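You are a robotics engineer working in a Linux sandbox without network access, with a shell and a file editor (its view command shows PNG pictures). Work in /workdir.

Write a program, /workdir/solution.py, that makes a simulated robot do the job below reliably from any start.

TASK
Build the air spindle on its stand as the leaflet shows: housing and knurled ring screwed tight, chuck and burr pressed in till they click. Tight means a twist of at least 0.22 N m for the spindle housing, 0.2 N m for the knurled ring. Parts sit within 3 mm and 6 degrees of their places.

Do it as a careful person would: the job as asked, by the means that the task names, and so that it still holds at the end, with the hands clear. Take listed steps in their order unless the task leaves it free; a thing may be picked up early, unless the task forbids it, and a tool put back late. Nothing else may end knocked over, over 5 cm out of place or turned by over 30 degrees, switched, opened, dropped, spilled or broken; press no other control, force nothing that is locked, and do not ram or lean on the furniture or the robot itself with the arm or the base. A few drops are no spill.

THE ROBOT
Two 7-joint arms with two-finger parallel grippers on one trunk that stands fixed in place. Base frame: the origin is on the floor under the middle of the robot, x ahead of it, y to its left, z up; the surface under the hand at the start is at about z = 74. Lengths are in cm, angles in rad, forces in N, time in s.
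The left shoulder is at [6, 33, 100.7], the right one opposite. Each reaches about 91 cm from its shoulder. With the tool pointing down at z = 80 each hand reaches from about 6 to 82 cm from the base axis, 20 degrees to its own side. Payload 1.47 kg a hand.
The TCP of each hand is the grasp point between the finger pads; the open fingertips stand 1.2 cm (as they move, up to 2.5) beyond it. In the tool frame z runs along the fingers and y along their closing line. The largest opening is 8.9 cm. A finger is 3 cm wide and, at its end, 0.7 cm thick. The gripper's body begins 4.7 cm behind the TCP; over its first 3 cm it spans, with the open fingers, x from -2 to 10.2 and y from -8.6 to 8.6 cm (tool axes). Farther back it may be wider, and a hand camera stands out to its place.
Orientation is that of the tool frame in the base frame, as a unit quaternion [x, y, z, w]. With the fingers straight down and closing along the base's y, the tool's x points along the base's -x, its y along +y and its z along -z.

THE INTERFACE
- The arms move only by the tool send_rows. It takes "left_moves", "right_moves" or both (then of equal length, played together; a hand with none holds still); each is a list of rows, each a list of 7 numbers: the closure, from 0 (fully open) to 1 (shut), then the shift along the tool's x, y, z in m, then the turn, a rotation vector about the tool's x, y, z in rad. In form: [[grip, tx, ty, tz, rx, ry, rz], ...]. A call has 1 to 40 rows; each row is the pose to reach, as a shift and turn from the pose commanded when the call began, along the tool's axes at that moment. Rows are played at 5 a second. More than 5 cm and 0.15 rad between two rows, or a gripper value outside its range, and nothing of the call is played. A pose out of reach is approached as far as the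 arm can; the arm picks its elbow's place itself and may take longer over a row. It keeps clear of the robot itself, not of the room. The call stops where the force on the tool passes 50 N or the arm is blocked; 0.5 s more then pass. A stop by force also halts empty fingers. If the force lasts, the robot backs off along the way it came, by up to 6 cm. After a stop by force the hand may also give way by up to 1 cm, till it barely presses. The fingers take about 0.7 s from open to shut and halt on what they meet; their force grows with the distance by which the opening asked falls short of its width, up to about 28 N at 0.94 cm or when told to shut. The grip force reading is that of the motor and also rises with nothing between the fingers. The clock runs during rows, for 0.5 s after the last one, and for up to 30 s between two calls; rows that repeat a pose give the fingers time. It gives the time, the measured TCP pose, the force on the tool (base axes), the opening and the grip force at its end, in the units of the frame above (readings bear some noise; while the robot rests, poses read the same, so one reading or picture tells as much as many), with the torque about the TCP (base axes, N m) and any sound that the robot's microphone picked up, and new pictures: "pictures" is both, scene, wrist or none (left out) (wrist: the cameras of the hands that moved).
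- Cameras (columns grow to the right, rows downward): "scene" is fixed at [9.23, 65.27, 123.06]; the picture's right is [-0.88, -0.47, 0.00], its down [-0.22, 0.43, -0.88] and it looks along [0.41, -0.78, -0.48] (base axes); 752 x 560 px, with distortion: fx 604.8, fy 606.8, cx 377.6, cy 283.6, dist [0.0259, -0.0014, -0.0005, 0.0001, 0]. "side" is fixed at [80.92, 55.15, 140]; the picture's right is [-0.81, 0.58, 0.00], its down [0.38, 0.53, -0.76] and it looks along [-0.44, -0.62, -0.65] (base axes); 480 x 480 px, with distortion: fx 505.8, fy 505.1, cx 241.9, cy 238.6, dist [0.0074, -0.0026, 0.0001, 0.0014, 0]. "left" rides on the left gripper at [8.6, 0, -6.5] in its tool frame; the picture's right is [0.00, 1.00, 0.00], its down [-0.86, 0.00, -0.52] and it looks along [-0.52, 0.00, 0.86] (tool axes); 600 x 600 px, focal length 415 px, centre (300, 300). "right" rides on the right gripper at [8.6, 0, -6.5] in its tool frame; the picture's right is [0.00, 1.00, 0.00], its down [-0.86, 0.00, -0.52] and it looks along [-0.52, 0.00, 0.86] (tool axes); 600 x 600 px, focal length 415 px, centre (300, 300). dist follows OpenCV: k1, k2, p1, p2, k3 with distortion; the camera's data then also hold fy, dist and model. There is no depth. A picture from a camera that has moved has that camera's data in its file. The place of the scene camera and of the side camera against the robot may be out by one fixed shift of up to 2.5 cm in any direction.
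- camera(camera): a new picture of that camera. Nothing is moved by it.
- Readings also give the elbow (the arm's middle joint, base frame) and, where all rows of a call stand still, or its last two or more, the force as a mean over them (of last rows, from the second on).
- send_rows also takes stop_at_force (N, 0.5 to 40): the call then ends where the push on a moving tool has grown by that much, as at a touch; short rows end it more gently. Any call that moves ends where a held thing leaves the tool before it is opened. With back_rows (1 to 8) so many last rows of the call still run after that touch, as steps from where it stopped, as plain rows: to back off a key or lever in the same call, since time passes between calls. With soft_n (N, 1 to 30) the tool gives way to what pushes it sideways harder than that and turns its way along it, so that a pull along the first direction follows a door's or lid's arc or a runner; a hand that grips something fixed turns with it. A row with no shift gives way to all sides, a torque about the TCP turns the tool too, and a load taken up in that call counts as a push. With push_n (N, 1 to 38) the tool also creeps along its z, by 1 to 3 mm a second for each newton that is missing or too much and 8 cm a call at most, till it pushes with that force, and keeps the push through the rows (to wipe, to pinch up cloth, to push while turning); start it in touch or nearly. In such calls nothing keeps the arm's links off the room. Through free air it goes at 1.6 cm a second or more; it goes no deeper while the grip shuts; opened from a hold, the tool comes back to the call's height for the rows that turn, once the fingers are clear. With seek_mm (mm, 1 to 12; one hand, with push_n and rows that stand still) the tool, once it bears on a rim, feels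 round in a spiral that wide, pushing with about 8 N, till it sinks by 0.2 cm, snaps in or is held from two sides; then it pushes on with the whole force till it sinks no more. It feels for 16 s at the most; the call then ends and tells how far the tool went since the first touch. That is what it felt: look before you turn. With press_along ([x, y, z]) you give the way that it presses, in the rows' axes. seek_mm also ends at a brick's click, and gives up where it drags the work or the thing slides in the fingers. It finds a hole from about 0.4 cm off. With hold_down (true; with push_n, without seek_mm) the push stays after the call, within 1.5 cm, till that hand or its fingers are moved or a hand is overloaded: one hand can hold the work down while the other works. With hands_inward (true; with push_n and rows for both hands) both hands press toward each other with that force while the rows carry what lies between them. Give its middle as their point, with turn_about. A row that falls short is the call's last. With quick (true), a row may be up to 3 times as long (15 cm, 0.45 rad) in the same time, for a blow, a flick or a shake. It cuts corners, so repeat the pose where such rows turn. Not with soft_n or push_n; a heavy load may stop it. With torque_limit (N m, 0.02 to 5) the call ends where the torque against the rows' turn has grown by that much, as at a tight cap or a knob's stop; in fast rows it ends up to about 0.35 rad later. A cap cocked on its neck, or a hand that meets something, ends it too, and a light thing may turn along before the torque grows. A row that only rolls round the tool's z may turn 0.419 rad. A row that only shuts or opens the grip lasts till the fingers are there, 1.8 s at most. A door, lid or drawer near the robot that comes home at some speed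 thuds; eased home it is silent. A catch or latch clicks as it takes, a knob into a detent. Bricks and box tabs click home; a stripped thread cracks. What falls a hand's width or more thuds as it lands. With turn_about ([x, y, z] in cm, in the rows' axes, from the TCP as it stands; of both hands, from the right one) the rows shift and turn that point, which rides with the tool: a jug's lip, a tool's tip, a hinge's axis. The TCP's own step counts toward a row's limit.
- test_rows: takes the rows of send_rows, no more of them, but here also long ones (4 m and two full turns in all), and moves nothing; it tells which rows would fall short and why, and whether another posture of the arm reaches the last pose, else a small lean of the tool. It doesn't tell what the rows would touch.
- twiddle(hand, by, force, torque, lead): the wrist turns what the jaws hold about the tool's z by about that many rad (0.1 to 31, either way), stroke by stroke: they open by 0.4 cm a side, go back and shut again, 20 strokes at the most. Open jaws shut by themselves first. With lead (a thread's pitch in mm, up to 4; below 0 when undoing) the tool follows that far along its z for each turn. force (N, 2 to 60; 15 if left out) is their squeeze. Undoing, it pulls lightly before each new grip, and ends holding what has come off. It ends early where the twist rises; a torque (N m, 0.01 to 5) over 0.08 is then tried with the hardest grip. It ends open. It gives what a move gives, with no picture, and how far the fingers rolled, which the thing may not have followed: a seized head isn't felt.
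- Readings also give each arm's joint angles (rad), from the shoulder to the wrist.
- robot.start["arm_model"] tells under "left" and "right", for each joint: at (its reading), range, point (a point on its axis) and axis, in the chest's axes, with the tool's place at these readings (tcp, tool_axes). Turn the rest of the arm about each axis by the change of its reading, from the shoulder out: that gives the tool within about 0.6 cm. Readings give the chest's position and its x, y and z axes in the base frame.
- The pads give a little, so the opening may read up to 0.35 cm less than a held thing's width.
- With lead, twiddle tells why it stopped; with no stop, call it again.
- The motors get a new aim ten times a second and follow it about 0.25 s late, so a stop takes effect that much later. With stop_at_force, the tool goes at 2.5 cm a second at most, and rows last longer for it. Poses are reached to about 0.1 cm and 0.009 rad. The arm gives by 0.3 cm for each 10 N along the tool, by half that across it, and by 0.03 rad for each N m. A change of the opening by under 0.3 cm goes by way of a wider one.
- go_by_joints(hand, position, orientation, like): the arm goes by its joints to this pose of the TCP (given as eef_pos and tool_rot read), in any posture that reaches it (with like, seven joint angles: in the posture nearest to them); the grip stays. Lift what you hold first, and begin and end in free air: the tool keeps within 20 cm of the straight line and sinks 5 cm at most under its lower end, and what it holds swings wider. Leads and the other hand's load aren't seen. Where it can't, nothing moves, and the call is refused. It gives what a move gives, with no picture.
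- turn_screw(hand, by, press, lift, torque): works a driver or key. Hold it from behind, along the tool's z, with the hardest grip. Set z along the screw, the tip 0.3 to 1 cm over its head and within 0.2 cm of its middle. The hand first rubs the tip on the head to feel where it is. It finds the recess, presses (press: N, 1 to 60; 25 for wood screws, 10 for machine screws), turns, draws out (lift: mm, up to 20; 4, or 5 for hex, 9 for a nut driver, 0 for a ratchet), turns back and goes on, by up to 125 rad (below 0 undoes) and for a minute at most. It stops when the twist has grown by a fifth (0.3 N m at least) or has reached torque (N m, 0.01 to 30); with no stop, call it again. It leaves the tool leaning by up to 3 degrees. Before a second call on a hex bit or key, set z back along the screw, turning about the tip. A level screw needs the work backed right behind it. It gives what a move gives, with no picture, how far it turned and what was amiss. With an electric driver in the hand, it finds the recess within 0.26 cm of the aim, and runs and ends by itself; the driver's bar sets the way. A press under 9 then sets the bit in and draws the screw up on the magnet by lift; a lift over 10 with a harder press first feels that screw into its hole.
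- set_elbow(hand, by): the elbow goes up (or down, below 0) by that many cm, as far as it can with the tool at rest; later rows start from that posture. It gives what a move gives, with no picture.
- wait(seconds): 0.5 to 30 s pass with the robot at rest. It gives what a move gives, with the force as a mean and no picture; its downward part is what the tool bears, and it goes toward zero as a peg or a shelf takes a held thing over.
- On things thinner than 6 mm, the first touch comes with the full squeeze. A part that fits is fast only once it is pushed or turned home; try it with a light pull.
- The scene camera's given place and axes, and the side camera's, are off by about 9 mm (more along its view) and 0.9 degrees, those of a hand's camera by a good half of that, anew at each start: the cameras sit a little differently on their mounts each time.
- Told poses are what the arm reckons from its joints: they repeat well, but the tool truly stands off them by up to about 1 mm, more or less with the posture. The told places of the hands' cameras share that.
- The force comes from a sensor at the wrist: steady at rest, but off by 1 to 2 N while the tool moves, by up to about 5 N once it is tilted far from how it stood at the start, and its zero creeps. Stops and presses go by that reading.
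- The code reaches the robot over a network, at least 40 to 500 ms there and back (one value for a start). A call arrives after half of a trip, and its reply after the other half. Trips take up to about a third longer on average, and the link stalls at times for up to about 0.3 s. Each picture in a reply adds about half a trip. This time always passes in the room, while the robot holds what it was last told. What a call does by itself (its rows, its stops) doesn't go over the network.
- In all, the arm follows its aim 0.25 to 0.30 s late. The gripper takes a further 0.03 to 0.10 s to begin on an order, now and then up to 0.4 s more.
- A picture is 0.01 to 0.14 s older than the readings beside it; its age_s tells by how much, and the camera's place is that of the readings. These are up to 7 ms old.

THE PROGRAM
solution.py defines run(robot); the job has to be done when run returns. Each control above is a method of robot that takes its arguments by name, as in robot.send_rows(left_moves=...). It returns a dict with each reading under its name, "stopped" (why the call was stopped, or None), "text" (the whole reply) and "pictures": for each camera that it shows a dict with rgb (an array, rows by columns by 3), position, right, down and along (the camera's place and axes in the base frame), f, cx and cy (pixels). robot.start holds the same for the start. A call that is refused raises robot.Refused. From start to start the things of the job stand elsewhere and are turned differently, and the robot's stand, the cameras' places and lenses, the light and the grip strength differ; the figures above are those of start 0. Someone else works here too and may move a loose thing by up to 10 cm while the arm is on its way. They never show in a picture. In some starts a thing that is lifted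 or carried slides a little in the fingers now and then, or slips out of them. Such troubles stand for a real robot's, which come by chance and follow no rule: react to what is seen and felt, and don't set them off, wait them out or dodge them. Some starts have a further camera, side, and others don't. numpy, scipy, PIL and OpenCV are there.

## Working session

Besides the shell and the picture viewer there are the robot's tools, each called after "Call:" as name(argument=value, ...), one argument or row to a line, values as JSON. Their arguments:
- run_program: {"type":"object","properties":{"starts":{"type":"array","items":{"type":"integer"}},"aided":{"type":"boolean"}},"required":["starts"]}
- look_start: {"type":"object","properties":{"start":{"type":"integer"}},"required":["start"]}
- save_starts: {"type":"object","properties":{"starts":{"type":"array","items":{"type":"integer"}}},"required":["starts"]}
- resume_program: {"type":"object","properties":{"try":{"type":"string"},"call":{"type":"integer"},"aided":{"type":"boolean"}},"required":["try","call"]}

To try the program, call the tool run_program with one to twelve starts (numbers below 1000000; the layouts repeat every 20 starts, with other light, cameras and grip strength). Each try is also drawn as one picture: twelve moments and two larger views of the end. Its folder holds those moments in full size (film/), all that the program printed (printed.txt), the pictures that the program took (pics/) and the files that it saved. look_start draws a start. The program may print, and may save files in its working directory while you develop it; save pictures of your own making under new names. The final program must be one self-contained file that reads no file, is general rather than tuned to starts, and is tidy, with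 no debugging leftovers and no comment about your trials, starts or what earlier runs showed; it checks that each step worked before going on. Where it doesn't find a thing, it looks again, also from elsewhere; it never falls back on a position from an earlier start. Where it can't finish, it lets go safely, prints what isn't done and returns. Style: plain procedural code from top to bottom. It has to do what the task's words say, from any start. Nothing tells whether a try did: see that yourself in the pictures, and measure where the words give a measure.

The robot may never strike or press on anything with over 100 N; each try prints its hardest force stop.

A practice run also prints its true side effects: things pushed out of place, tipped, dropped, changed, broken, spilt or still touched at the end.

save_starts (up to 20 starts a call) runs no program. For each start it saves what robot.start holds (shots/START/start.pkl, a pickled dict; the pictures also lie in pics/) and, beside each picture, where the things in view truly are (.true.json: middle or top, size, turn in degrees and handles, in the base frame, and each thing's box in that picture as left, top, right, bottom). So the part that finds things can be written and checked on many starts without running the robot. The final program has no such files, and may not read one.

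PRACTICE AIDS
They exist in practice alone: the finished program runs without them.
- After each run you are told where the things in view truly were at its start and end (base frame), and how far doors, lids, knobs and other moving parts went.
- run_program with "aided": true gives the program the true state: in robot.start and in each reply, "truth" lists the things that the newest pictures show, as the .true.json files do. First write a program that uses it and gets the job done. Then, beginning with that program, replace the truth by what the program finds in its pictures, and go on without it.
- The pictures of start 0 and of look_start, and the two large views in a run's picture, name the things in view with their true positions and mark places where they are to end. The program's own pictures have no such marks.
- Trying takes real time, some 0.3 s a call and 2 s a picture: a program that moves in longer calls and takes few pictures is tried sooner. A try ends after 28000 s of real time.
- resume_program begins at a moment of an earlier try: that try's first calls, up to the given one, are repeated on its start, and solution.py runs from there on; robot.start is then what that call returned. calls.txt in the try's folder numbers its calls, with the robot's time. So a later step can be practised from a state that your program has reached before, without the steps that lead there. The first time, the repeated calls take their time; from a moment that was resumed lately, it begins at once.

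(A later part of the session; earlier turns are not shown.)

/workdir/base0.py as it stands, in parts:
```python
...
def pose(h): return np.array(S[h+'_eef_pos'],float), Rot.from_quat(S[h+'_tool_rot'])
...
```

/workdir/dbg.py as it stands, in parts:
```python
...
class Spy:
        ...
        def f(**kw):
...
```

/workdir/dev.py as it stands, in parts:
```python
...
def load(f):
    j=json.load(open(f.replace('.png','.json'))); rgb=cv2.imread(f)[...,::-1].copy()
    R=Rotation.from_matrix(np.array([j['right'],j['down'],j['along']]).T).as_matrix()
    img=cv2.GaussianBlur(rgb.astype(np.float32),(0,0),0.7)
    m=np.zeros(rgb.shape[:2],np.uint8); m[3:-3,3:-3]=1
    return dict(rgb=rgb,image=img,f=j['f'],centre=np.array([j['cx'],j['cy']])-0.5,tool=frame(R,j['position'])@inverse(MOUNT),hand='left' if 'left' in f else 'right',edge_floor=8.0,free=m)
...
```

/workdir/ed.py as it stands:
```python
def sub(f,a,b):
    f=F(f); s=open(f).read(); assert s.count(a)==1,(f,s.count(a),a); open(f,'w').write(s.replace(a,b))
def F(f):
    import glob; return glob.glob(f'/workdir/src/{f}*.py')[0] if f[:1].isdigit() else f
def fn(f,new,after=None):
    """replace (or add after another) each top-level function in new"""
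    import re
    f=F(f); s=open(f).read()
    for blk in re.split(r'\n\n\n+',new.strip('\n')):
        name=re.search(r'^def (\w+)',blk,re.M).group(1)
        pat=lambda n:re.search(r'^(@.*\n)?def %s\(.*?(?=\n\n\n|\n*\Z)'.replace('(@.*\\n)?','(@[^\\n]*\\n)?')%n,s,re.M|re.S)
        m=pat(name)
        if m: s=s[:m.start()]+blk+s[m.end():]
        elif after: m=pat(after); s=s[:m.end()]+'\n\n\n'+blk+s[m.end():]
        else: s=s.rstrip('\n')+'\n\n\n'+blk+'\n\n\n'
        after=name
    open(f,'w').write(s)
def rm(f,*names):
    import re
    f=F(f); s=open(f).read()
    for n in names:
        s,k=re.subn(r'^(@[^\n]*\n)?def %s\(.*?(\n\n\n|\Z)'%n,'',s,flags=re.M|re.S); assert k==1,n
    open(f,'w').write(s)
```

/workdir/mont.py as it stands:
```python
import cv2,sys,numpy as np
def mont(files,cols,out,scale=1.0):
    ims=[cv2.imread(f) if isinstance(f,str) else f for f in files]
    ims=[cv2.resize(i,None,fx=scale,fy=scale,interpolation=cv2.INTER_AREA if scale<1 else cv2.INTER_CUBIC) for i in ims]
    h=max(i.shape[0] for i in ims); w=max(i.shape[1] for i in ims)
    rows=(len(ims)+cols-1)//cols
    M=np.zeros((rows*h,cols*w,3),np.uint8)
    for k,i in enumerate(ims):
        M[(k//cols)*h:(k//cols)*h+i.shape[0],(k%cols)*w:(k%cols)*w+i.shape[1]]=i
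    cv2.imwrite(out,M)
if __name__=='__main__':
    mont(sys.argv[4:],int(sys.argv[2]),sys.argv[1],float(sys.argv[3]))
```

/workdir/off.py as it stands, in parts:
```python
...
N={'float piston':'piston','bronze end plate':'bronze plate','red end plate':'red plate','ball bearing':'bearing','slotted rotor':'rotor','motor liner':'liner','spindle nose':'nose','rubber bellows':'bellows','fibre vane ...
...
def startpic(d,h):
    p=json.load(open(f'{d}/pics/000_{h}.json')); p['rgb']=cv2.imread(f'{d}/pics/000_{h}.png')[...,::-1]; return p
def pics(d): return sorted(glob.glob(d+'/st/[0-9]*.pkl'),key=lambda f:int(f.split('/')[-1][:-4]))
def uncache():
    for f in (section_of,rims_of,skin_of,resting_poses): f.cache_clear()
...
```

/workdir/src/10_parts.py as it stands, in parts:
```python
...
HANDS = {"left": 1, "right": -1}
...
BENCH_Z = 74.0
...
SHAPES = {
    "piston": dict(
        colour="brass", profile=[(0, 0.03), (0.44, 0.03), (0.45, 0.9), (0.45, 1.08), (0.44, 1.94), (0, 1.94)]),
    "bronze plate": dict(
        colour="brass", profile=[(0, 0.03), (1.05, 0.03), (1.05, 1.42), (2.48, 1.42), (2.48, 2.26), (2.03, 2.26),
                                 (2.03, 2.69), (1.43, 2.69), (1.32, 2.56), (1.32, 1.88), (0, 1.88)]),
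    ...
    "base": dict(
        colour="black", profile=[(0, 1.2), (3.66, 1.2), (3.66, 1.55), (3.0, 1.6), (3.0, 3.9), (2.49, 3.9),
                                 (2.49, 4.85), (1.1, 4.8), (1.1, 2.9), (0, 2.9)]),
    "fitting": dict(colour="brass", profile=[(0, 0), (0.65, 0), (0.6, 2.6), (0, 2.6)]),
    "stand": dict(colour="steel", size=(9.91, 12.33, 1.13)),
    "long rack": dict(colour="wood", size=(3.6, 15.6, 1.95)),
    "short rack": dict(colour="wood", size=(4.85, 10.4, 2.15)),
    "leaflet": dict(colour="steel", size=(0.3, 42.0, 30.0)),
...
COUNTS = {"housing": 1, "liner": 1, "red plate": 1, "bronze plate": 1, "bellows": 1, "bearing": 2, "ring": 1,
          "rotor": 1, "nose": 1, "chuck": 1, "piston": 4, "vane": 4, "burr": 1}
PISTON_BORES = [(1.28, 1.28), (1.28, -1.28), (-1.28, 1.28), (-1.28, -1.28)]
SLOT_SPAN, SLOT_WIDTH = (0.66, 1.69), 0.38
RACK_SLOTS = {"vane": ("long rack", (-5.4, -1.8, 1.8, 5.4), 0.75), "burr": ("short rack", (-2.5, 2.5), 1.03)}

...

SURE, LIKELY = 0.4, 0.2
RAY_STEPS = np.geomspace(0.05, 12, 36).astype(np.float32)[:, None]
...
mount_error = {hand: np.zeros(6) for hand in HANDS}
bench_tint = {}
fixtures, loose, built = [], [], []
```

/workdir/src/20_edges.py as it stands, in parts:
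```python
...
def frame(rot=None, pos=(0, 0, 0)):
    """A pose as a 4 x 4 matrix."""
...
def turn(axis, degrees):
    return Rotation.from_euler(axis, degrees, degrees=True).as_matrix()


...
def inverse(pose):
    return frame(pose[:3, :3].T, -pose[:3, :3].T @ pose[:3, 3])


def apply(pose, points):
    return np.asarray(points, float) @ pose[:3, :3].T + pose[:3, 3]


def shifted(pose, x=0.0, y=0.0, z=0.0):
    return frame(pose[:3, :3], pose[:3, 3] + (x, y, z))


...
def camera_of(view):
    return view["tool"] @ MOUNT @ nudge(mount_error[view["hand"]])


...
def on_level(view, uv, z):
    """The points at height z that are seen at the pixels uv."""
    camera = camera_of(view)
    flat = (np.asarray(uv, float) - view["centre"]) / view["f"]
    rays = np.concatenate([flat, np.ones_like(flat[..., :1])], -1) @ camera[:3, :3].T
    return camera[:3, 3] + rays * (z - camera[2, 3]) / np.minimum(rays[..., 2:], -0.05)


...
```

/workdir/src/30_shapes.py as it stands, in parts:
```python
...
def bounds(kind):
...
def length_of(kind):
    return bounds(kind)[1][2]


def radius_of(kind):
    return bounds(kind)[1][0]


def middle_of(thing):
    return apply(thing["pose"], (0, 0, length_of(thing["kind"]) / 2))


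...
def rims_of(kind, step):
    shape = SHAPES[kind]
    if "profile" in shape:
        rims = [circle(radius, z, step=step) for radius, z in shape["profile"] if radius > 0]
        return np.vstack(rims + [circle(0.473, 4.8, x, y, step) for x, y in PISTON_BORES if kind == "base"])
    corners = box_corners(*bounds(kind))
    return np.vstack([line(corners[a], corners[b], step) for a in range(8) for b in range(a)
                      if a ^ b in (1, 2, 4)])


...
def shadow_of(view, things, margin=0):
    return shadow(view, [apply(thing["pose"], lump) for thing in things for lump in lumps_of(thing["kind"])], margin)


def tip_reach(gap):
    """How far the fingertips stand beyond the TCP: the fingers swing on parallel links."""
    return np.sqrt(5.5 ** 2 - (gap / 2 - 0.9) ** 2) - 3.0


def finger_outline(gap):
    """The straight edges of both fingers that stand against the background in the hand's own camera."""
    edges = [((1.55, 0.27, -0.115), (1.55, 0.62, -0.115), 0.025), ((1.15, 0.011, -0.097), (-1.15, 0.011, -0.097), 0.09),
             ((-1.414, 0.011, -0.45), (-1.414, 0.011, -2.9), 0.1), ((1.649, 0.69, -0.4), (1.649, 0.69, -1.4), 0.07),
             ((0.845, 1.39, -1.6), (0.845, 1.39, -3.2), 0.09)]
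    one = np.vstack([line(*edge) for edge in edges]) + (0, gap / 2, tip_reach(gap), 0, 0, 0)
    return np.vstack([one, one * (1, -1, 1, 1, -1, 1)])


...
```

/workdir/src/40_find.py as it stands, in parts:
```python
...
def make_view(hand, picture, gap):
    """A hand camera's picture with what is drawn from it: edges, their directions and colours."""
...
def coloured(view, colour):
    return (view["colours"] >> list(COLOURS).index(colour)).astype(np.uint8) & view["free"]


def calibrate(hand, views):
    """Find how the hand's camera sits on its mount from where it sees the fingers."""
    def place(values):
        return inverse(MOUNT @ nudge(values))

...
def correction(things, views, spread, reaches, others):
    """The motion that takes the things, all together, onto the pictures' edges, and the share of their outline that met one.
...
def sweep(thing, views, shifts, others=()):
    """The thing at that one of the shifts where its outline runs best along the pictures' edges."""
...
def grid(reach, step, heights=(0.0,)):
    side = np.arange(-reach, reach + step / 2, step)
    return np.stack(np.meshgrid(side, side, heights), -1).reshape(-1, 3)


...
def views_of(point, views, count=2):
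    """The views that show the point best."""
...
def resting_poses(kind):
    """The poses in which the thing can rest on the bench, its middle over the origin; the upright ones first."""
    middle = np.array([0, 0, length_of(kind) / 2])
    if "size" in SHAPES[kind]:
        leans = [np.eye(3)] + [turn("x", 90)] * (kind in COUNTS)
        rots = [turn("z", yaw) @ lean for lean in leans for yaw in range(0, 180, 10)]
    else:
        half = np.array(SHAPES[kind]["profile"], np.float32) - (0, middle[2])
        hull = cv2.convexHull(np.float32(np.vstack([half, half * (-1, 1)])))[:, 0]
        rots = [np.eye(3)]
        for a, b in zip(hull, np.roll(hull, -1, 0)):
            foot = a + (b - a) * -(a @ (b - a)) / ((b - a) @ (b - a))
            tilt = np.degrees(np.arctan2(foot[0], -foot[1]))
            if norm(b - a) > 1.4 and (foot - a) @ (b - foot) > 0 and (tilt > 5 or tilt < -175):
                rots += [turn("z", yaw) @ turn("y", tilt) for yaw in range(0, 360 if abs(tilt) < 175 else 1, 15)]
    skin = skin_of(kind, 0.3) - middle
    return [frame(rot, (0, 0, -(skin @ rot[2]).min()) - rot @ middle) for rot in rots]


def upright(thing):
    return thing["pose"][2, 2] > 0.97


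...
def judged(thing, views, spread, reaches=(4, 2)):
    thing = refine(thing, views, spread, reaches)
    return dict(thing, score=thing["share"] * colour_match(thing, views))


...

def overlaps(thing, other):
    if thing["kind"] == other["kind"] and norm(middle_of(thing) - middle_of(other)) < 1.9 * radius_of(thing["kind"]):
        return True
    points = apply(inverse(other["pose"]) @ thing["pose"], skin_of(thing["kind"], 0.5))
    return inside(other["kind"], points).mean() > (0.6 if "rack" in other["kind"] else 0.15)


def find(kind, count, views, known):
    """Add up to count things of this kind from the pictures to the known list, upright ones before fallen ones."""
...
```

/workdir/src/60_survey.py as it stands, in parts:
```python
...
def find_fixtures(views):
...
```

```bash
cd /workdir; sed 's/  */ /g' runs/007_start7/dbg.txt | tail -n +15 | grep -v ' pic$' | cut -c1-200
```

```text
 30.0 SNAP survey call 14 cpu 15
 30.0 #15 send_ro r 18 [31.65, -7.26, 81.48] F [0.1, -0.2, 0.2] Tz 0.0 gap 2.27 
 47.9 PICK piston right seen [31.35 -7.04 74.25] [-0.22 0.16 -0. ] 0.93
 47.9 #17 send_ro r 5 {'stop_at_force': 6} [31.37, -7.06, 77.83] F [0.0, 0.2, 0.2] Tz 0.0 gap 2.27 
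 50.6 #18 send_ro r 1 [31.37, -7.06, 77.85] F [0.1, 0.0, 0.4] Tz 0.0 gap 0.88 
 51.7 gap 0.88 grip [-0.03 -0.02 3.58] -> [0.06 0. 3.58] 0.52
 51.7 #20 send_ro r 12 [51.92, -4.8, 83.44] F [-0.3, -0.1, -0.2] Tz 0.01 gap 0.88 
 55.3 inhand [ 0.01 -0. 0. ] 0.58 free [-0.15 0. 0.13] [-0.08 -1.92 -0. ]
 55.3 stand [-0.09 0.08] 0.56 top [0. 0.] 0.00 err [-0.07 0.02]
 55.3 #22 send_ro r 2 [51.82, -4.8, 83.21] F [0.2, 0.0, -0.2] Tz 0.01 gap 0.88 
 56.9 inhand [-0.01 -0. 0. ] 0.62 free [-0.14 0. 0.11] [-0.09 -2.04 -0. ]
 56.9 stand [0.02 0.03] 0.55 top [0. 0.] 0.00 err [-0.04 0.01]
 56.9 #24 send_ro r 13 {'stop_at_force': 4} [51.86, -4.75, 82.86] F [0.0, -0.3, 0.1] Tz 0.0 gap 0.88 stopped in row 2 (right hand): TOUCH
 58.6 PUT piston foot 5.25 xy [0.07 0.05] tips 6.40
 58.6 TRUTH [('piston', [51.8, -5.0, 5.0], 1)]
 58.6 #26 send_ro r 1 [51.81, -4.77, 82.84] F [0.2, -0.3, -0.1] Tz 0.0 gap 1.6 
 60.1 #27 send_ro r 3 [51.76, -4.82, 85.85] F [0.1, -0.1, -0.1] Tz 0.01 gap 1.6 
 61.5 TRUTH []
 61.5 seen z 5.20 0.17
 61.5 SNAP 0 call 28 cpu 16
 61.5 #29 send_ro r 20 [35.89, -45.91, 102.17] F [0.0, -0.2, -0.5] Tz 0.01 gap 1.6 
 66.8 #30 send_ro l 22 [56.46, 3.13, 81.1] F [0.1, 0.0, -0.1] Tz 0.01 gap 2.27 
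 72.6 PICK piston left seen [56.53 3.11 74. ] [ 0.11 -0.02 -0. ] 0.88
 72.6 #32 send_ro l 5 {'stop_at_force': 6} [56.51, 3.08, 77.68] F [0.2, -0.1, 0.4] Tz 0.0 gap 2.27 
 75.3 #33 send_ro l 1 [56.47, 3.08, 77.68] F [0.0, -0.5, 0.1] Tz 0.01 gap 0.88 
 76.4 gap 0.88 grip [ 0.01 -0.02 3.65] -> [-0.01 -0. 3.65] 0.92
 76.4 #35 send_ro l 11 [51.78, -7.24, 83.55] F [0.4, -0.5, 0.1] Tz 0.0 gap 0.88 
 79.8 inhand [0. 0. 0.] 0.86 free [-0.08 -0.01 0.04] [ 0.12 -1.59 0. ]
 79.8 stand [-0.02 -0.03] 0.59 top [0.05 0. ] 0.19 err [-0.01 -0.05]
 79.8 #37 send_ro l 13 {'stop_at_force': 4} [51.82, -7.3, 81.69] F [0.7, -0.4, 0.4] Tz 0.01 gap 0.88 stopped in row 8 (left hand): TOUCH
 82.7 PUT piston foot 4.01 xy [ 0.09 -0. ] tips 5.16
 82.7 TRUTH [('piston', [51.7, -7.3, 4.0], 1)]
 82.7 #39 send_ro l 1 [51.8, -7.31, 81.67] F [0.2, -0.5, 0.0] Tz 0.01 gap 1.56 
 84.3 #40 send_ro l 3 [51.71, -7.28, 84.68] F [0.4, -0.4, -0.6] Tz 0.0 gap 1.56 
 85.6 TRUTH [('piston', [51.8, -7.3, 4.0], 0)]
 85.6 seen z 3.87 0.76
 85.6 SNAP 1 call 41 cpu 16
 85.6 #42 send_ro l 12 [60.69, 18.18, 81.19] F [0.3, -0.2, -0.2] Tz 0.0 gap 2.27 
 89.5 PICK piston left seen [60.77 18.22 73.98] [ 0.16 0. -0. ] 0.95
 89.5 #44 send_ro l 5 {'stop_at_force': 6} [60.7, 18.15, 77.6] F [0.6, -0.5, 0.3] Tz 0.02 gap 2.27 
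 92.2 #45 send_ro l 1 [60.68, 18.13, 77.58] F [0.5, -0.5, 0.3] Tz 0.02 gap 0.88 
 93.3 gap 0.88 grip [ 0.07 -0.01 3.59] -> [0.04 0. 3.59] 0.83
 93.3 #47 send_ro l 13 [49.15, -4.73, 83.48] F [0.1, -0.5, 0.2] Tz 0.01 gap 0.88 
 97.1 inhand [-0.01 0. 0. ] 0.83 free [-0.05 -0. 0. ] [ 0.03 -1.8 0. ]
 97.1 stand [ 0.04 -0.02] 0.68 top [0.07 0.03] 0.46 err [ 0.02 -0. ]
 97.1 #49 send_ro l 13 {'stop_at_force': 4} [49.18, -4.7, 81.59] F [0.8, -0.4, 0.6] Tz 0.02 gap 0.88 stopped in row 8 (left hand): TOUCH
 100.1 PUT piston foot 3.97 xy [-0. 0.01] tips 5.12
 100.1 TRUTH [('piston', [51.8, -7.3, 4.0], 0), ('piston', [49.2, -4.7, 4.0], 0)]
 100.1 #51 send_ro l 1 [49.17, -4.7, 81.58] F [0.4, -0.3, 0.2] Tz 0.02 gap 1.56 
 101.7 #52 send_ro l 3 [49.15, -4.71, 84.56] F [0.1, -0.4, 0.0] Tz 0.0 gap 1.56 
 103.0 TRUTH [('piston', [51.8, -7.3, 4.0], 0), ('piston', [49.2, -4.7, 4.0], 0)]
 103.0 seen z 3.95 0.87
 103.0 SNAP 2 call 53 cpu 17
 103.0 #54 send_ro l 11 [57.75, 11.1, 81.11] F [0.4, -0.1, 0.0] Tz 0.01 gap 2.24 
 106.5 PICK piston left seen [57.88 11.04 73.89] [ 0.03 -0.09 0. ] 0.92
 106.5 #56 send_ro l 5 {'stop_at_force': 6} [57.92, 11.02, 81.03] F [0.4, 0.1, -0.1] Tz 0.02 gap 2.24 stopped in row 2 (left hand): TOUCH
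```

```bash
cd /workdir; cat > t14.py <<'EOF'
from off import *
for d,name in (('runs/007_start5','bronze end plate'),('runs/007_start7','spindle nose')):
    print([(f.split('/')[-1][:-4],t['centre'][:2]) for f in pics(d)[:24] for t in (pickle.load(open(f,'rb'))[4] or []) if t['name']==name])
EOF
python3 t14.py; sed 's/  */ /g' runs/007_start5/dbg.txt | sed -n 15,22p | cut -c1-150;  sed 's/  */ /g' runs/007_start5/dbg.txt | tail -n 52 | grep -v ' pic$' | grep -v 'stand\|TRUTH' | cut -c1-180
```

```text
[('3', [30.4, -8.9]), ('5', [30.4, -8.9]), ('7', [30.4, -8.9]), ('10', [30.4, -8.9]), ('12', [30.4, -8.9]), ('14', [30.4, -8.9]), ('16', [30.4, -8.9]), ('19', [30.4, -8.9]), ('21', [30.4, -8.9]), ('23', [30.4, -8.9]), ('25', [30.4, -8.9]), ('28', [30.4, -8.9]), ('31', [30.4, -8.9]), ('34', [30.4, -8.9]), ('36', [30.4, -8.9]), ('38', [30.4, -8.9]), ('40', [30.4, -8.9]), ('43', [30.4, -8.9]), ('46', [30.4, -8.9]), ('49', [30.4, -8.9]), ('51', [30.4, -8.9]), ('53', [30.4, -8.9]), ('55', [30.4, -8.9]), ('57', [30.4, -8.9])]
[('3', [51.8, 4.3]), ('5', [51.8, 4.3]), ('7', [51.8, 4.3]), ('10', [51.8, 4.3]), ('12', [51.8, 4.3]), ('14', [51.8, 4.3]), ('16', [51.8, 4.3]), ('19', [51.8, 4.3]), ('21', [51.8, 4.3]), ('23', [51.8, 4.3]), ('25', [51.8, 4.3]), ('28', [51.8, 4.3]), ('31', [59.8, 8.1]), ('34', [59.8, 8.1]), ('36', [59.8, 8.1]), ('38', [59.8, 8.1]), ('41', [59.8, 8.1]), ('43', [59.8, 8.1]), ('46', [59.8, 8.1]), ('48', [59.8, 8.1]), ('50', [59.8, 8.1]), ('53', [59.8, 8.1]), ('55', [59.8, 8.1])]
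 29.3 SNAP survey call 14 cpu 15
 29.3 #15 send_ro r 18 [24.47, -3.09, 81.33] F [0.1, -0.2, 0.0] Tz 0.0 gap 2.29 
 46.9 #16 pic
 46.9 PICK piston right seen [24.34 -3.05 74.11] [-0.15 0.04 -0. ] 0.95
 46.9 #17 send_ro r 5 {'stop_at_force': 6} [24.45, -2.98, 77.71] F [0.0, -0.2, 0.1] Tz 0.01 gap 2.29 
 49.4 #18 send_ro r 1 [24.44, -2.99, 77.72] F [-0.1, -0.1, 0.4] Tz 0.01 gap 0.87 
 50.5 #19 pic
 50.5 gap 0.87 grip [-0.03 -0.11 3.61] -> [ 0.02 -0. 3.61] 0.72
 292.1 #167 send_ro r 2 [47.3, -4.15, 91.25] F [0.3, -0.1, 0.1] Tz 0.01 gap 0.31 
 293.6 inhand [-0.02 -0. -0. ] 0.93 free [-0.04 0. 0.02] [-0.2 -0.72 0. ]
 293.6 #169 send_ro r 12 {'stop_at_force': 4} [47.3, -4.28, 88.99] F [0.1, -0.4, 0.9] Tz 0.01 gap 0.31 stopped in row 12 (right hand): TOUCH
 297.2 PUT vane foot 9.92 xy [ 0.02 -0.04] tips 12.52
 297.2 #171 send_ro r 1 [47.3, -4.28, 88.98] F [0.5, 0.0, 0.2] Tz 0.01 gap 0.99 
 298.8 #172 send_ro r 3 [47.27, -4.31, 92.19] F [0.1, 0.0, 0.0] Tz 0.0 gap 0.99 
 300.1 seen z 9.92 0.05
 300.1 SNAP 9 call 173 cpu 23
 300.1 #174 send_ro r 25 [32.37, -31.25, 83.25] F [0.4, 0.0, -0.1] Tz 0.01 gap 1.67 
 306.4 PICK vane right seen [ 33.19 -31.35 74.75] [-0.27 -0.04 -0. ] 0.69
 306.4 #176 send_ro r 5 {'stop_at_force': 6} [32.04, -31.39, 79.83] F [0.5, 0.1, 0.4] Tz 0.0 gap 1.67 
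 308.9 #177 send_ro r 1 [32.03, -31.39, 79.84] F [0.3, 0.0, 0.3] Tz 0.01 gap 0.28 
 310.2 gap 0.28 grip [1.17 0. 5.06] -> [1.2 0. 5.06] 0.63
 310.2 #179 send_ro r 16 [43.83, -4.1, 93.76] F [0.3, 0.1, 0.1] Tz 0.01 gap 0.28 
 314.5 inhand [ 0.03 -0.01 0. ] 0.97 free [ 0.03 -0.01 -0. ] [ 0.07 -0.32 -0. ]
 314.5 dyaw 6.780226157204994
 314.5 #181 send_ro r 2 [43.56, -4.34, 93.52] F [0.4, 0.1, 0.2] Tz 0.01 gap 0.28 
 316.0 inhand [ 0.01 -0. 0. ] 0.97 free [ 0.02 -0. -0. ] [ 0.07 -0.13 -0. ]
 316.0 #183 send_ro r 2 [43.57, -4.27, 93.13] F [0.4, 0.1, 0.1] Tz 0.0 gap 0.28 
 317.5 inhand [ 0.02 -0. -0. ] 0.93 free [ 0.03 -0. -0.01] [ 0.08 0.04 -0. ]
 317.5 #185 send_ro r 12 {'stop_at_force': 4} [43.48, -4.3, 90.39] F [-0.2, 0.6, 0.3] Tz 0.01 gap 0.28 
 321.0 PUT vane foot 11.30 xy [-0.05 -0. ] tips 13.90
 321.0 #187 send_ro r 1 [43.57, -4.25, 90.39] F [0.6, 0.1, 0.0] Tz 0.0 gap 0.99 
 322.5 #188 send_ro r 3 [43.49, -4.29, 93.54] F [0.4, 0.1, 0.0] Tz 0.0 gap 0.99 
 323.8 seen z 11.40 0.27
 323.8 SNAP 10 call 189 cpu 24
 323.8 #190 send_ro r 14 [32.29, -27.7, 83.22] F [0.4, -0.2, 0.3] Tz 0.01 gap 1.67 
 327.8 PICK vane right seen [ 33.41 -27.75 74.75] [-0.06 -0.03 0. ] 0.74
 327.8 #192 send_ro r 5 {'stop_at_force': 6} [32.21, -27.71, 79.8] F [0.4, 0.0, 0.3] Tz 0.01 gap 1.67 
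 330.3 #193 send_ro r 1 [32.22, -27.73, 79.84] F [0.5, 0.2, 0.3] Tz 0.0 gap 0.28 
 331.4 gap 0.28 grip [ 1.2 -0. 5.07] -> [1.24 0. 5.07] 0.60
 331.4 #195 send_ro r 17 [43.83, -7.62, 95.2] F [0.5, 0.2, 0.1] Tz 0.0 gap 0.0 heard: thud | stopped in row 16 (right hand): the held thing left the tool; the commanded pose is now
```

View /workdir/runs/007_start5/film.png

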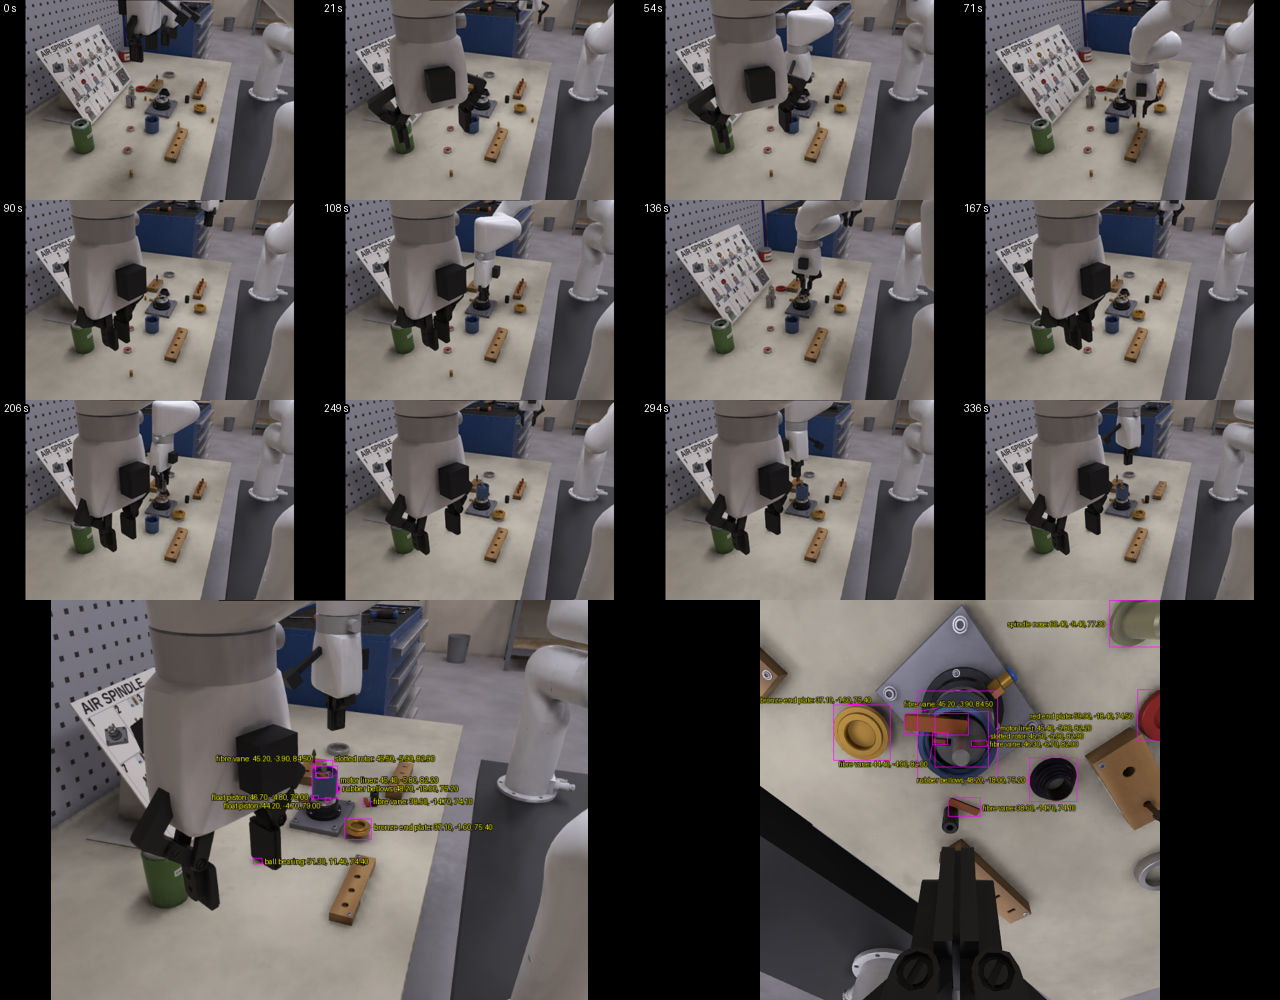

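```bash
cd /workdir; cat > t15.py <<'EOF'
from off import *
import off
fo=finger_outline
for dz in (0,-0.1,-0.2):
  off.finger_outline=lambda gap: fo(gap)+(0,0,dz,0,0,0)
  SHAPES['base']['profile']=[(0, 1.2), (3.66, 1.2), (3.66, 1.58), (3.0, 1.6), (3.0, 4.0), (2.49, 4.0),(2.49, 4.94), (1.1, 4.9), (1.1, 2.9), (0, 2.9)]; SHAPES['stand']['size']=(9.91,12.33,1.2); uncache()
  out=[]
  for s in (0,21,23,35):
    T,st,L=pickle.load(open(f'runs/005_start{s}/log.pkl','rb'))
    V=[make_view(h,p,g) for tag,h,g,p in L]
    for h in HANDS: calibrate(h,[v for v,l in zip(V,L) if v['hand']==h and l[0] in('start','survey')])
    for h in HANDS:
      for tag in dict.fromkeys(l[0] for l in L if l[1]==h):
        if tag in('start','survey','slotted rotor','fibre vane','burr'): continue
        R=[v for v,l in zip(V,L) if l[:2]==(tag,h)]; fixtures.clear(); loose.clear(); k=N.get(tag,tag)
        f=find(k,1,R,loose)
        if not f: continue
        t=f[0]; t['pose'][2,3]=74; G=[t]+([dict(kind='base',pose=t['pose'])] if k=='stand' else [])
        if k=='stand': G=G[::-1]
        m,_=correction(G,R,(1,1,1,0,0,0),(5,3,2,2),G); z=m[2,3]
        P=[correction(G,[v],(1,1,0,0,0,0),(6,4,3,2,2),G)[0][:2,3] for v in R]
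        A=np.vstack([np.c_[np.eye(2),v['tool'][:2,:2]] for v in R]); x=np.linalg.lstsq(A,np.concatenate(P),rcond=None)[0]
        out.append(f'{k[:6]}{s}{h[0]} z{z:.2f} bias{x[2]:.2f},{x[3]:.2f}')
  print(dz,' | '.join(out))
EOF
sed -i 's/circle(0.473, 4.8,/circle(0.473, 4.9,/' src/30_shapes.py; python3 t15.py
```

```text
0 stand0l z-0.08 bias0.05,0.00 | liner0l z-0.04 bias0.06,0.03 | bearin0l z-0.05 bias0.04,-0.02 | red pl0l z-0.10 bias0.07,-0.01 | piston0l z-0.05 bias0.03,-0.01 | housin0l z-0.03 bias0.02,0.02 | stand0r z-0.15 bias0.08,0.01 | bellow0r z-0.10 bias0.09,-0.00 | nose0r z-0.02 bias0.04,-0.03 | bronze0r z-0.11 bias0.11,0.01 | chuck0r z-0.03 bias0.06,0.00 | ring0r z-0.03 bias0.05,-0.01 | stand21l z-0.13 bias0.07,0.00 | stand21r z-0.13 bias0.06,0.01 | stand23l z-0.07 bias0.04,0.01 | stand23r z-0.07 bias0.03,-0.00 | stand35l z-0.12 bias0.07,-0.01 | stand35r z-0.07 bias0.04,-0.03
-0.1 stand0l z0.02 bias-0.00,0.00 | liner0l z0.03 bias0.00,0.01 | bearin0l z0.00 bias-0.04,-0.00 | red pl0l z-0.00 bias0.00,-0.01 | piston0l z0.06 bias-0.05,0.01 | housin0l z0.05 bias-0.03,0.04 | stand0r z-0.05 bias0.03,0.01 | bellow0r z-0.03 bias0.04,0.00 | nose0r z0.06 bias-0.01,-0.02 | bronze0r z-0.03 bias0.02,-0.01 | chuck0r z0.03 bias-0.01,-0.00 | ring0r z0.08 bias-0.03,-0.03 | stand21l z-0.03 bias0.01,0.00 | stand21r z-0.03 bias0.02,0.01 | stand23l z0.03 bias-0.01,0.01 | stand23r z0.03 bias-0.01,-0.01 | stand35l z-0.02 bias0.02,-0.01 | stand35r z0.03 bias-0.01,-0.03
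-0.2 stand0l z0.12 bias-0.06,0.01 | liner0l z0.08 bias-0.06,0.03 | bearin0l z0.04 bias-0.12,0.01 | red pl0l z0.06 bias-0.06,-0.01 | piston0l z0.13 bias-0.13,0.03 | housin0l z0.14 bias-0.10,0.06 | stand0r z0.05 bias-0.02,0.02 | bellow0r z0.04 bias-0.01,0.01 | nose0r z0.12 bias-0.07,-0.01 | bronze0r z0.04 bias-0.05,-0.02 | chuck0r z0.09 bias-0.08,-0.01 | ring0r z0.17 bias-0.06,-0.08 | stand21l z0.07 bias-0.04,0.00 | stand21r z0.07 bias-0.03,0.01 | stand23l z0.13 bias-0.07,0.02 | stand23r z0.13 bias-0.05,-0.02 | stand35l z0.07 bias-0.03,-0.00 | stand35r z0.13 bias-0.06,-0.04
```

```bash
cd /workdir; python3 - <<'EOF'
from ed import *
sub('30','''+ (0, gap / 2, tip_reach(gap), 0, 0, 0)''','''+ (0, gap / 2, tip_reach(gap) - 0.1, 0, 0, 0)''')
sub('10','''[(0, 1.2), (3.66, 1.2), (3.66, 1.55), (3.0, 1.6), (3.0, 3.9), (2.49, 3.9),
                                 (2.49, 4.85), (1.1, 4.8), (1.1, 2.9), (0, 2.9)]''','''[(0, 1.2), (3.66, 1.2), (3.66, 1.58), (3.0, 1.6), (3.0, 4.0), (2.49, 4.0),
                                 (2.49, 4.94), (1.1, 4.9), (1.1, 2.9), (0, 2.9)]''')
sub('10','(9.91, 12.33, 1.13)','(9.91, 12.33, 1.2)')
sub('10','(3.6, 15.6, 1.95)','(3.6, 15.6, 2.0)')
sub('10','(4.85, 10.4, 2.15)','(4.85, 10.4, 2.2)')
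sub('10','5.4), 0.75)','5.4), 0.78)')
sub('10','2.5), 1.03)','2.5), 1.1)')
EOF
cat > pv.py <<'EOF'
# pv.py dir cols size [x0,y0,x1,y1] n...
import sys,pickle,cv2
from mont import mont
d,cols,size=sys.argv[1],int(sys.argv[2]),int(sys.argv[3]); a=sys.argv[4:]; box=[0,0,600,600]
if ',' in a[0]: box=list(map(int,a.pop(0).split(',')))
ims=[]
for n in a:
    p=pickle.load(open(f'runs/{d}/st/{n}.pkl','rb'))[2]; im=cv2.imdecode(p['rgb'],1)[box[1]:box[3],box[0]:box[2],::-1]; k=size/im.shape[1]
    im=cv2.resize(im,None,fx=k,fy=k,interpolation=cv2.INTER_CUBIC if k>1 else cv2.INTER_AREA); cv2.putText(im,n,(4,16),0,.55,(0,255,255),1); ims.append(im)
mont(ims,cols,'v/a.png')
EOF
python3 pv.py 007_start5 4 370 170,170,430,430 21 119 133 152 154 159 168 184
```

```text
Traceback (most recent call last):
  File "/workdir/pv.py", line 8, in <module>
    p=pickle.load(open(f'runs/{d}/st/{n}.pkl','rb'))[2]; im=cv2.imdecode(p['rgb'],1)[box[1]:box[3],box[0]:box[2],::-1]; k=size/im.shape[1]
                  ~~~~^^^^^^^^^^^^^^^^^^^^^^^^^^^^^
FileNotFoundError: [Errno 2] No such file or directory: 'runs/007_start5/st/133.pkl'
```

View /workdir/v/a.png

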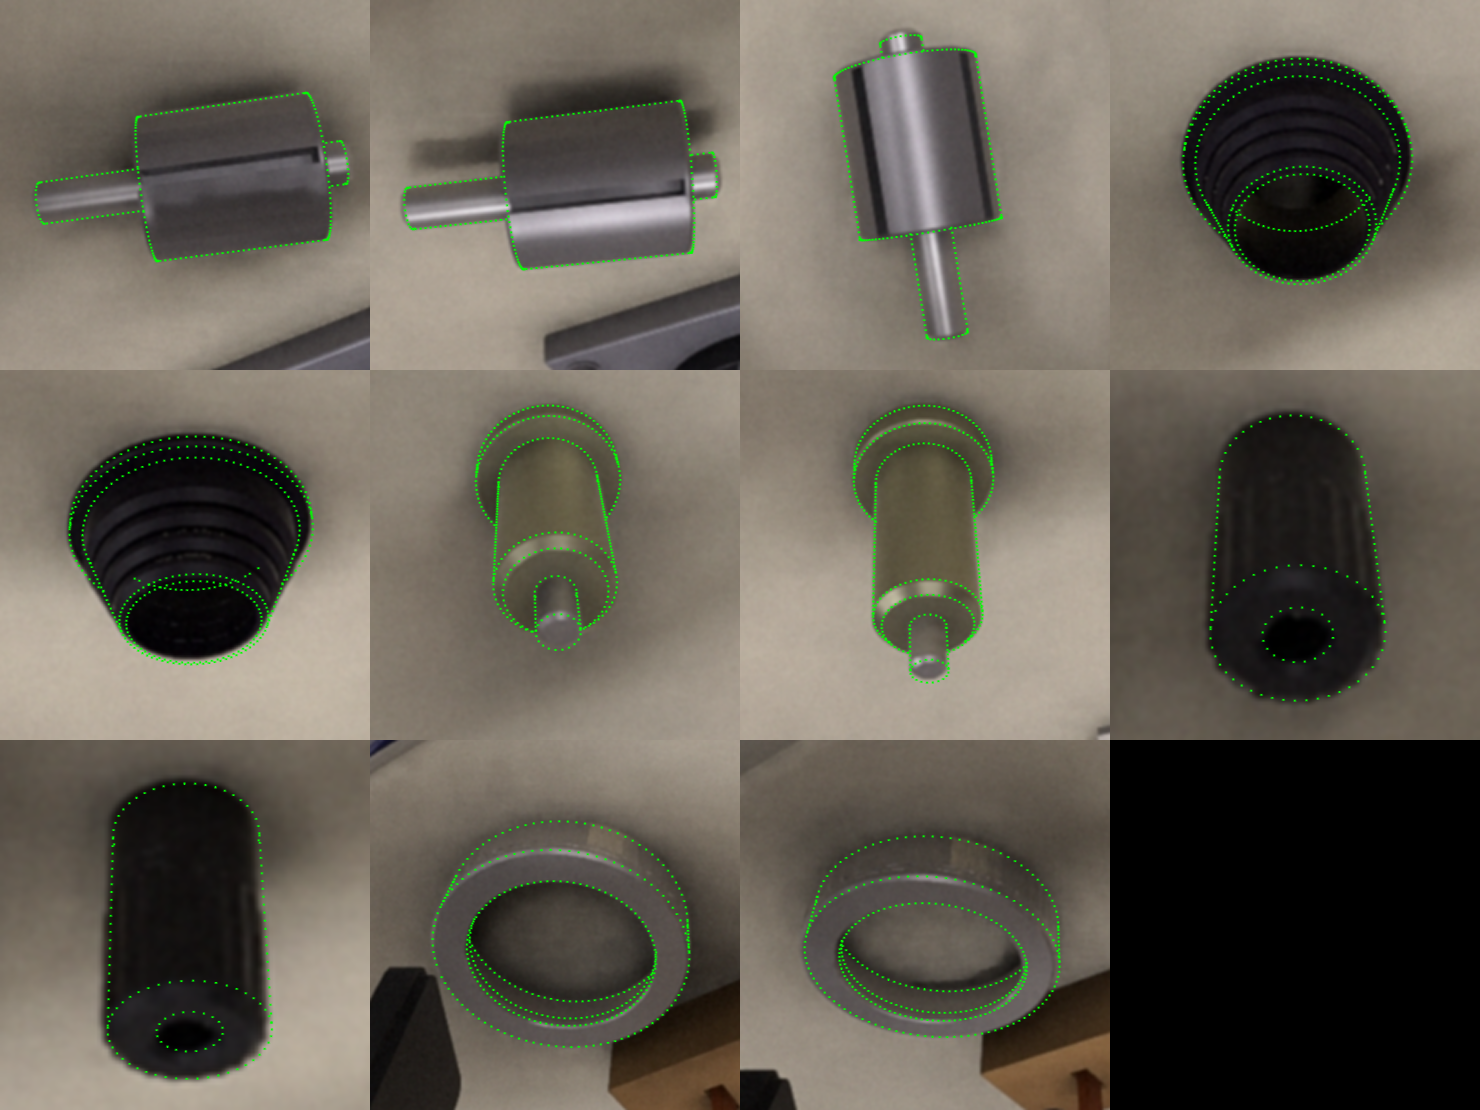

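```bash
cd /workdir; rm v/a.png; sed -i 's/^for n in a:/import os\nfor n in a:\n    while not os.path.exists(f"runs\/{d}\/st\/{n}.pkl") and int(n)>0: n=str(int(n)-1)/' pv.py; python3 pv.py 007_start5 4 370 170,170,430,430 21 119 133 143 152 159 168 184
```

```text
(no output)
```

View /workdir/v/a.png

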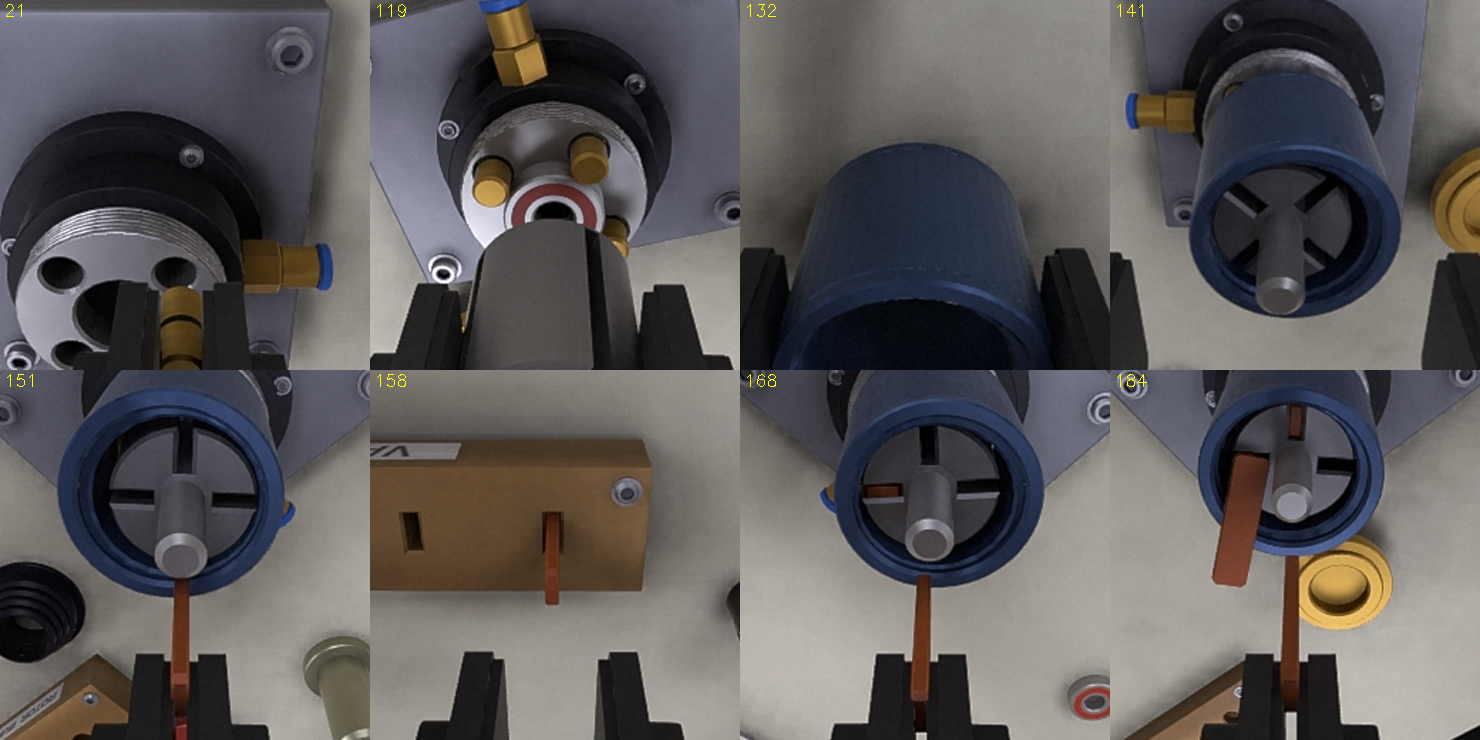

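```bash
cd /workdir; python3 - <<'EOF'
from ed import *
fn('40','''
def levels_near(point, margin):
    """The heights of the bench and of the flat tops of known things at a place."""
    levels = {BENCH_Z}
    for thing in fixtures + loose + built:
        high, profile = bounds(thing["kind"])[1], SHAPES[thing["kind"]].get("profile")
        local = apply(inverse(thing["pose"]), point)[:2]
        if upright(thing) and high[0] > 1 and (np.abs(local) < high[:2] + margin).all():
            tops = [high[2]] if profile is None else [
                z0 for (r0, z0), (r1, z1) in zip(profile, profile[1:])
                if abs(z1 - z0) < 0.05 and r1 < r0 and r1 - margin < norm(local) < r0 + margin]
            levels |= {round(thing["pose"][2, 3] + top, 1) for top in tops}
    return levels


def spots_of(kind, views):
    """Patches of the kind's colour that nothing known explains, each as a place low on the bench and the way to the eye."""
    colour, spots = SHAPES[kind]["colour"], []
    known = [thing for thing in fixtures + loose + built
             if SHAPES[thing["kind"]]["colour"] == colour or thing["kind"] == "leaflet"]
    for view in views:
        _, labels, stats, _ = cv2.connectedComponentsWithStats(cv2.erode(coloured(view, "bench"), np.ones((5, 5))))
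        bench = np.zeros_like(view["free"])
        if len(stats) > 1:
            widest = np.uint8(labels == 1 + stats[1:, cv2.CC_STAT_AREA].argmax())
            cv2.fillConvexPoly(bench, cv2.convexHull(cv2.findNonZero(widest)), 1)
        mask = coloured(view, colour) & bench & ~shadow_of(view, known, 3)
        mask = cv2.morphologyEx(mask, cv2.MORPH_OPEN, np.ones((2, 2), np.uint8))
        mask = cv2.morphologyEx(mask, cv2.MORPH_CLOSE, np.ones((7, 7), np.uint8))
        _, _, stats, centres = cv2.connectedComponentsWithStats(mask)
        sides, eye = np.sort(np.subtract(*bounds(kind)[::-1])), camera_of(view)[:3, 3]
        for count, centre in zip(stats[1:, cv2.CC_STAT_AREA], centres[1:]):
            spot = on_level(view, centre, BENCH_Z + min(length_of(kind) / 2, radius_of(kind) * 1.5))
            area = count * (norm(eye - spot) / view["f"]) ** 2
            if 0.1 * sides[0] * sides[2] < area < 10 * sides[1] * sides[2] and norm(eye - spot) < 70:
                spots.append((abs(np.log(area / (0.8 * sides[1] * sides[2]))), spot, (eye - spot) / (eye - spot)[2]))
    apart = []
    for _, spot, ray in sorted(spots, key=lambda entry: entry[0]):
        if all(norm(spot - other) > 0.8 for other, _ in apart):
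            apart.append((spot, ray))
    return apart[:8 + 3 * COUNTS.get(kind, 2)]


def best_at(kind, spot, poses, views, ray=(0, 0, 1)):
    """The likeliest of the poses for a thing of this kind near the spot, or on something higher up the ray."""
    reach = min(0.6 + 0.7 * max(radius_of(kind), length_of(kind) / 2), 2.8)
    heights = {0.0}
    if kind in COUNTS and radius_of(kind) < 1.5:
        heights |= {level - BENCH_Z for up in range(1, 14) for level in levels_near(spot + np.multiply(up, ray), 0.9)
                    if abs(level - BENCH_Z - up) < 0.8}
    shifts = np.vstack([grid(reach, 0.2 if reach > 1.5 else 0.13) + np.multiply(height, ray) for height in heights])
    tries = [sweep(dict(kind=kind, pose=shifted(pose, spot[0], spot[1], BENCH_Z)), views, shifts) for pose in poses]
    tries.sort(key=lambda thing: -thing["score"])
    reversed_ones = [thing for thing in tries[2:] if thing["pose"][:3, 2] @ tries[0]["pose"][:3, 2] < -0.8]
    spread = (1, 1, 0.03 if kind in COUNTS else 0.3, 0, 0, 0.2 * (len(poses) > 1))
    return max((judged(thing, views, spread, (5, 3, 2)) for thing in tries[:2] + reversed_ones[:2]), key=merit)


def merit(thing):
    """A thing's score, with the benefit of the doubt for one that stands the right way up."""
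    return thing["score"] * (1.0 if upright(thing) else 0.8 if thing["pose"][2, 2] < -0.97 else 0.95)


def find(kind, count, views, known):
    """Add up to count things of this kind from the pictures to the known list."""
    def accept(least):
        for thing in sorted(candidates, key=merit, reverse=True):
            if len(found) < count and thing["score"] > least \\
                    and not any(overlaps(thing, other) for other in fixtures + loose + built):
                found.append(thing)
                known.append(thing)

    found, candidates = [], []
    for thing in [dict(kind=kind, pose=pose) for pose in rack_places(kind)]:
        if near := views_of(middle_of(thing), views):
            candidates.append(judged(thing, near, (0.1, 0.1, 0, 0, 0, 0)))
    accept(SURE)
    for standing in (True, False):
        poses = [pose for pose in resting_poses(kind) if (pose[2, 2] > 0.99) == standing]
        if poses and len(found) < count and (standing or kind in COUNTS):
            for spot, ray in spots_of(kind, views):
                if near := views_of(spot, views):
                    candidates.append(best_at(kind, spot, poses, near, ray))
            accept(CERTAIN if kind == "piston" and standing else SURE)
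    accept(LIKELY)
    return found
''',after='upright')
fn('40','''
def rack_places(kind):
    """The poses in which things of this kind stand in their rack."""
    rack, slots, height = RACK_SLOTS.get(kind, (None, (), 0))
    return [thing["pose"] @ frame(pos=(0, y, BENCH_Z + height - thing["pose"][2, 3]))
            for thing in fixtures if thing["kind"] == rack for y in slots]
''',after='overlaps')
sub('10','SURE, LIKELY = 0.4, 0.2','CERTAIN, SURE, LIKELY = 0.75, 0.4, 0.2')
sub('40','''            if norm(b - a) > 1.4 and (foot - a) @ (b - foot) > 0 and (tilt > 5 or tilt < -175):
                rots += [turn("z", yaw) @ turn("y", tilt) for yaw in range(0, 360 if abs(tilt) < 175 else 1, 15)]
''','''            if norm(b - a) > 1.4 and (foot - a) @ (b - foot) > 0:
                if 5 < tilt < 175:
                    rots += [turn("z", yaw) @ turn("y", tilt) for yaw in range(0, 180 if kind in REVERSIBLE else 360, 15)]
                elif abs(tilt) >= 175 and kind not in REVERSIBLE:
                    rots.append(turn("y", 180))
''')
sub('10','PISTON_BORES =','REVERSIBLE = ("piston", "bearing", "liner", "vane")\nPISTON_BORES =')
EOF
cat > t11.py <<'EOF'
from off import *
import off
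def one(d):
    T=pickle.load(open(d+'/start.pkl','rb')).get('truth') or []; t0=time.time()
    fixtures.clear(); loose.clear(); bench_tint.clear()
    for h in HANDS: mount_error[h]=np.zeros(6)
    P=list(map(pic,pics(d)[:6])); T=T+[t for p in P for t in p[4] or []]
    F=[make_view(h,startpic(d,h),8.88) for h in HANDS]
    for v in F: calibrate(v['hand'],[v])
    V=[make_view(h,p,g) for h,g,p,_,_ in P]
    for h in HANDS: calibrate(h,[v for v in F+V if v['hand']==h])
    find_fixtures(V)
    for k,n in COUNTS.items(): find(k,n,V+F,loose)
    out=f'{d[-7:]} {time.time()-t0:.0f}s {len(fixtures)} {len(loose)} '
    for t in fixtures[3:]+loose:
        e=min([norm(middle_of(t)-x['centre']) for x in T if N[x['name']]==t['kind']] or [0])
        if e>.25 or t['score']<.45 or (not upright(t) and t['kind']!='leaflet'): out+=f"{t['kind']}:{t['score']:.2f}/{t.get('share',0):.2f}"+('' if e<=.25 else f" {middle_of(t).round(1)} E={e:.2f}")+('' if upright(t) or t['kind']=='leaflet' else ' TILT%.1f'%t['pose'][2,2])+'; '
    return out
if __name__=='__main__':
    from multiprocessing import Pool
    for o in Pool(2).imap(one,sys.argv[1:]): print(o)
EOF
export OMP_NUM_THREADS=1 OPENBLAS_NUM_THREADS=1; python3 t11.py runs/006_start*
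```

```text
_start1 15s 7 20 piston:0.31/0.74; piston:0.25/0.68; 
start10 13s 7 20 piston:0.34/0.65; piston:0.33/0.75; 
start15 13s 7 19 piston:0.30/0.76; 
start18 19s 7 20 rotor:0.35/0.66; piston:0.56/0.69 [ 52.1 -21.3  76. ] E=0.48; 
start19 14s 7 20 housing:0.44/0.54; piston:0.44/0.57 [59.7  8.5 74.9] E=0.71; 
_start2 15s 7 20 rotor:0.72/0.72 TILT-0.0; piston:0.51/0.78 [50.  21.9 74.9] E=0.25; piston:0.35/0.61; 
_start3 15s 7 20 piston:0.34/0.77; piston:0.32/0.53 [49.8 -3.9 74.9] E=0.87; 
_start4 18s 7 20 housing:0.37/0.53; red plate:0.73/0.73 [ 42.  -23.3  74.6] E=0.29; piston:0.40/0.59; piston:0.32/0.76; vane:0.48/0.54 [ 33.3 -20.4  76.7] E=0.29; vane:0.44/0.48 [ 33.3 -24.   76.7] E=0.26; 
_start5 13s 7 20 
_start7 18s 7 20 housing:0.34/0.48; 
_start8 14s 7 20 housing:0.41/0.55; piston:0.26/0.68; piston:0.26/0.76; 
_start9 13s 7 20 bellows:0.42/0.42; 
```

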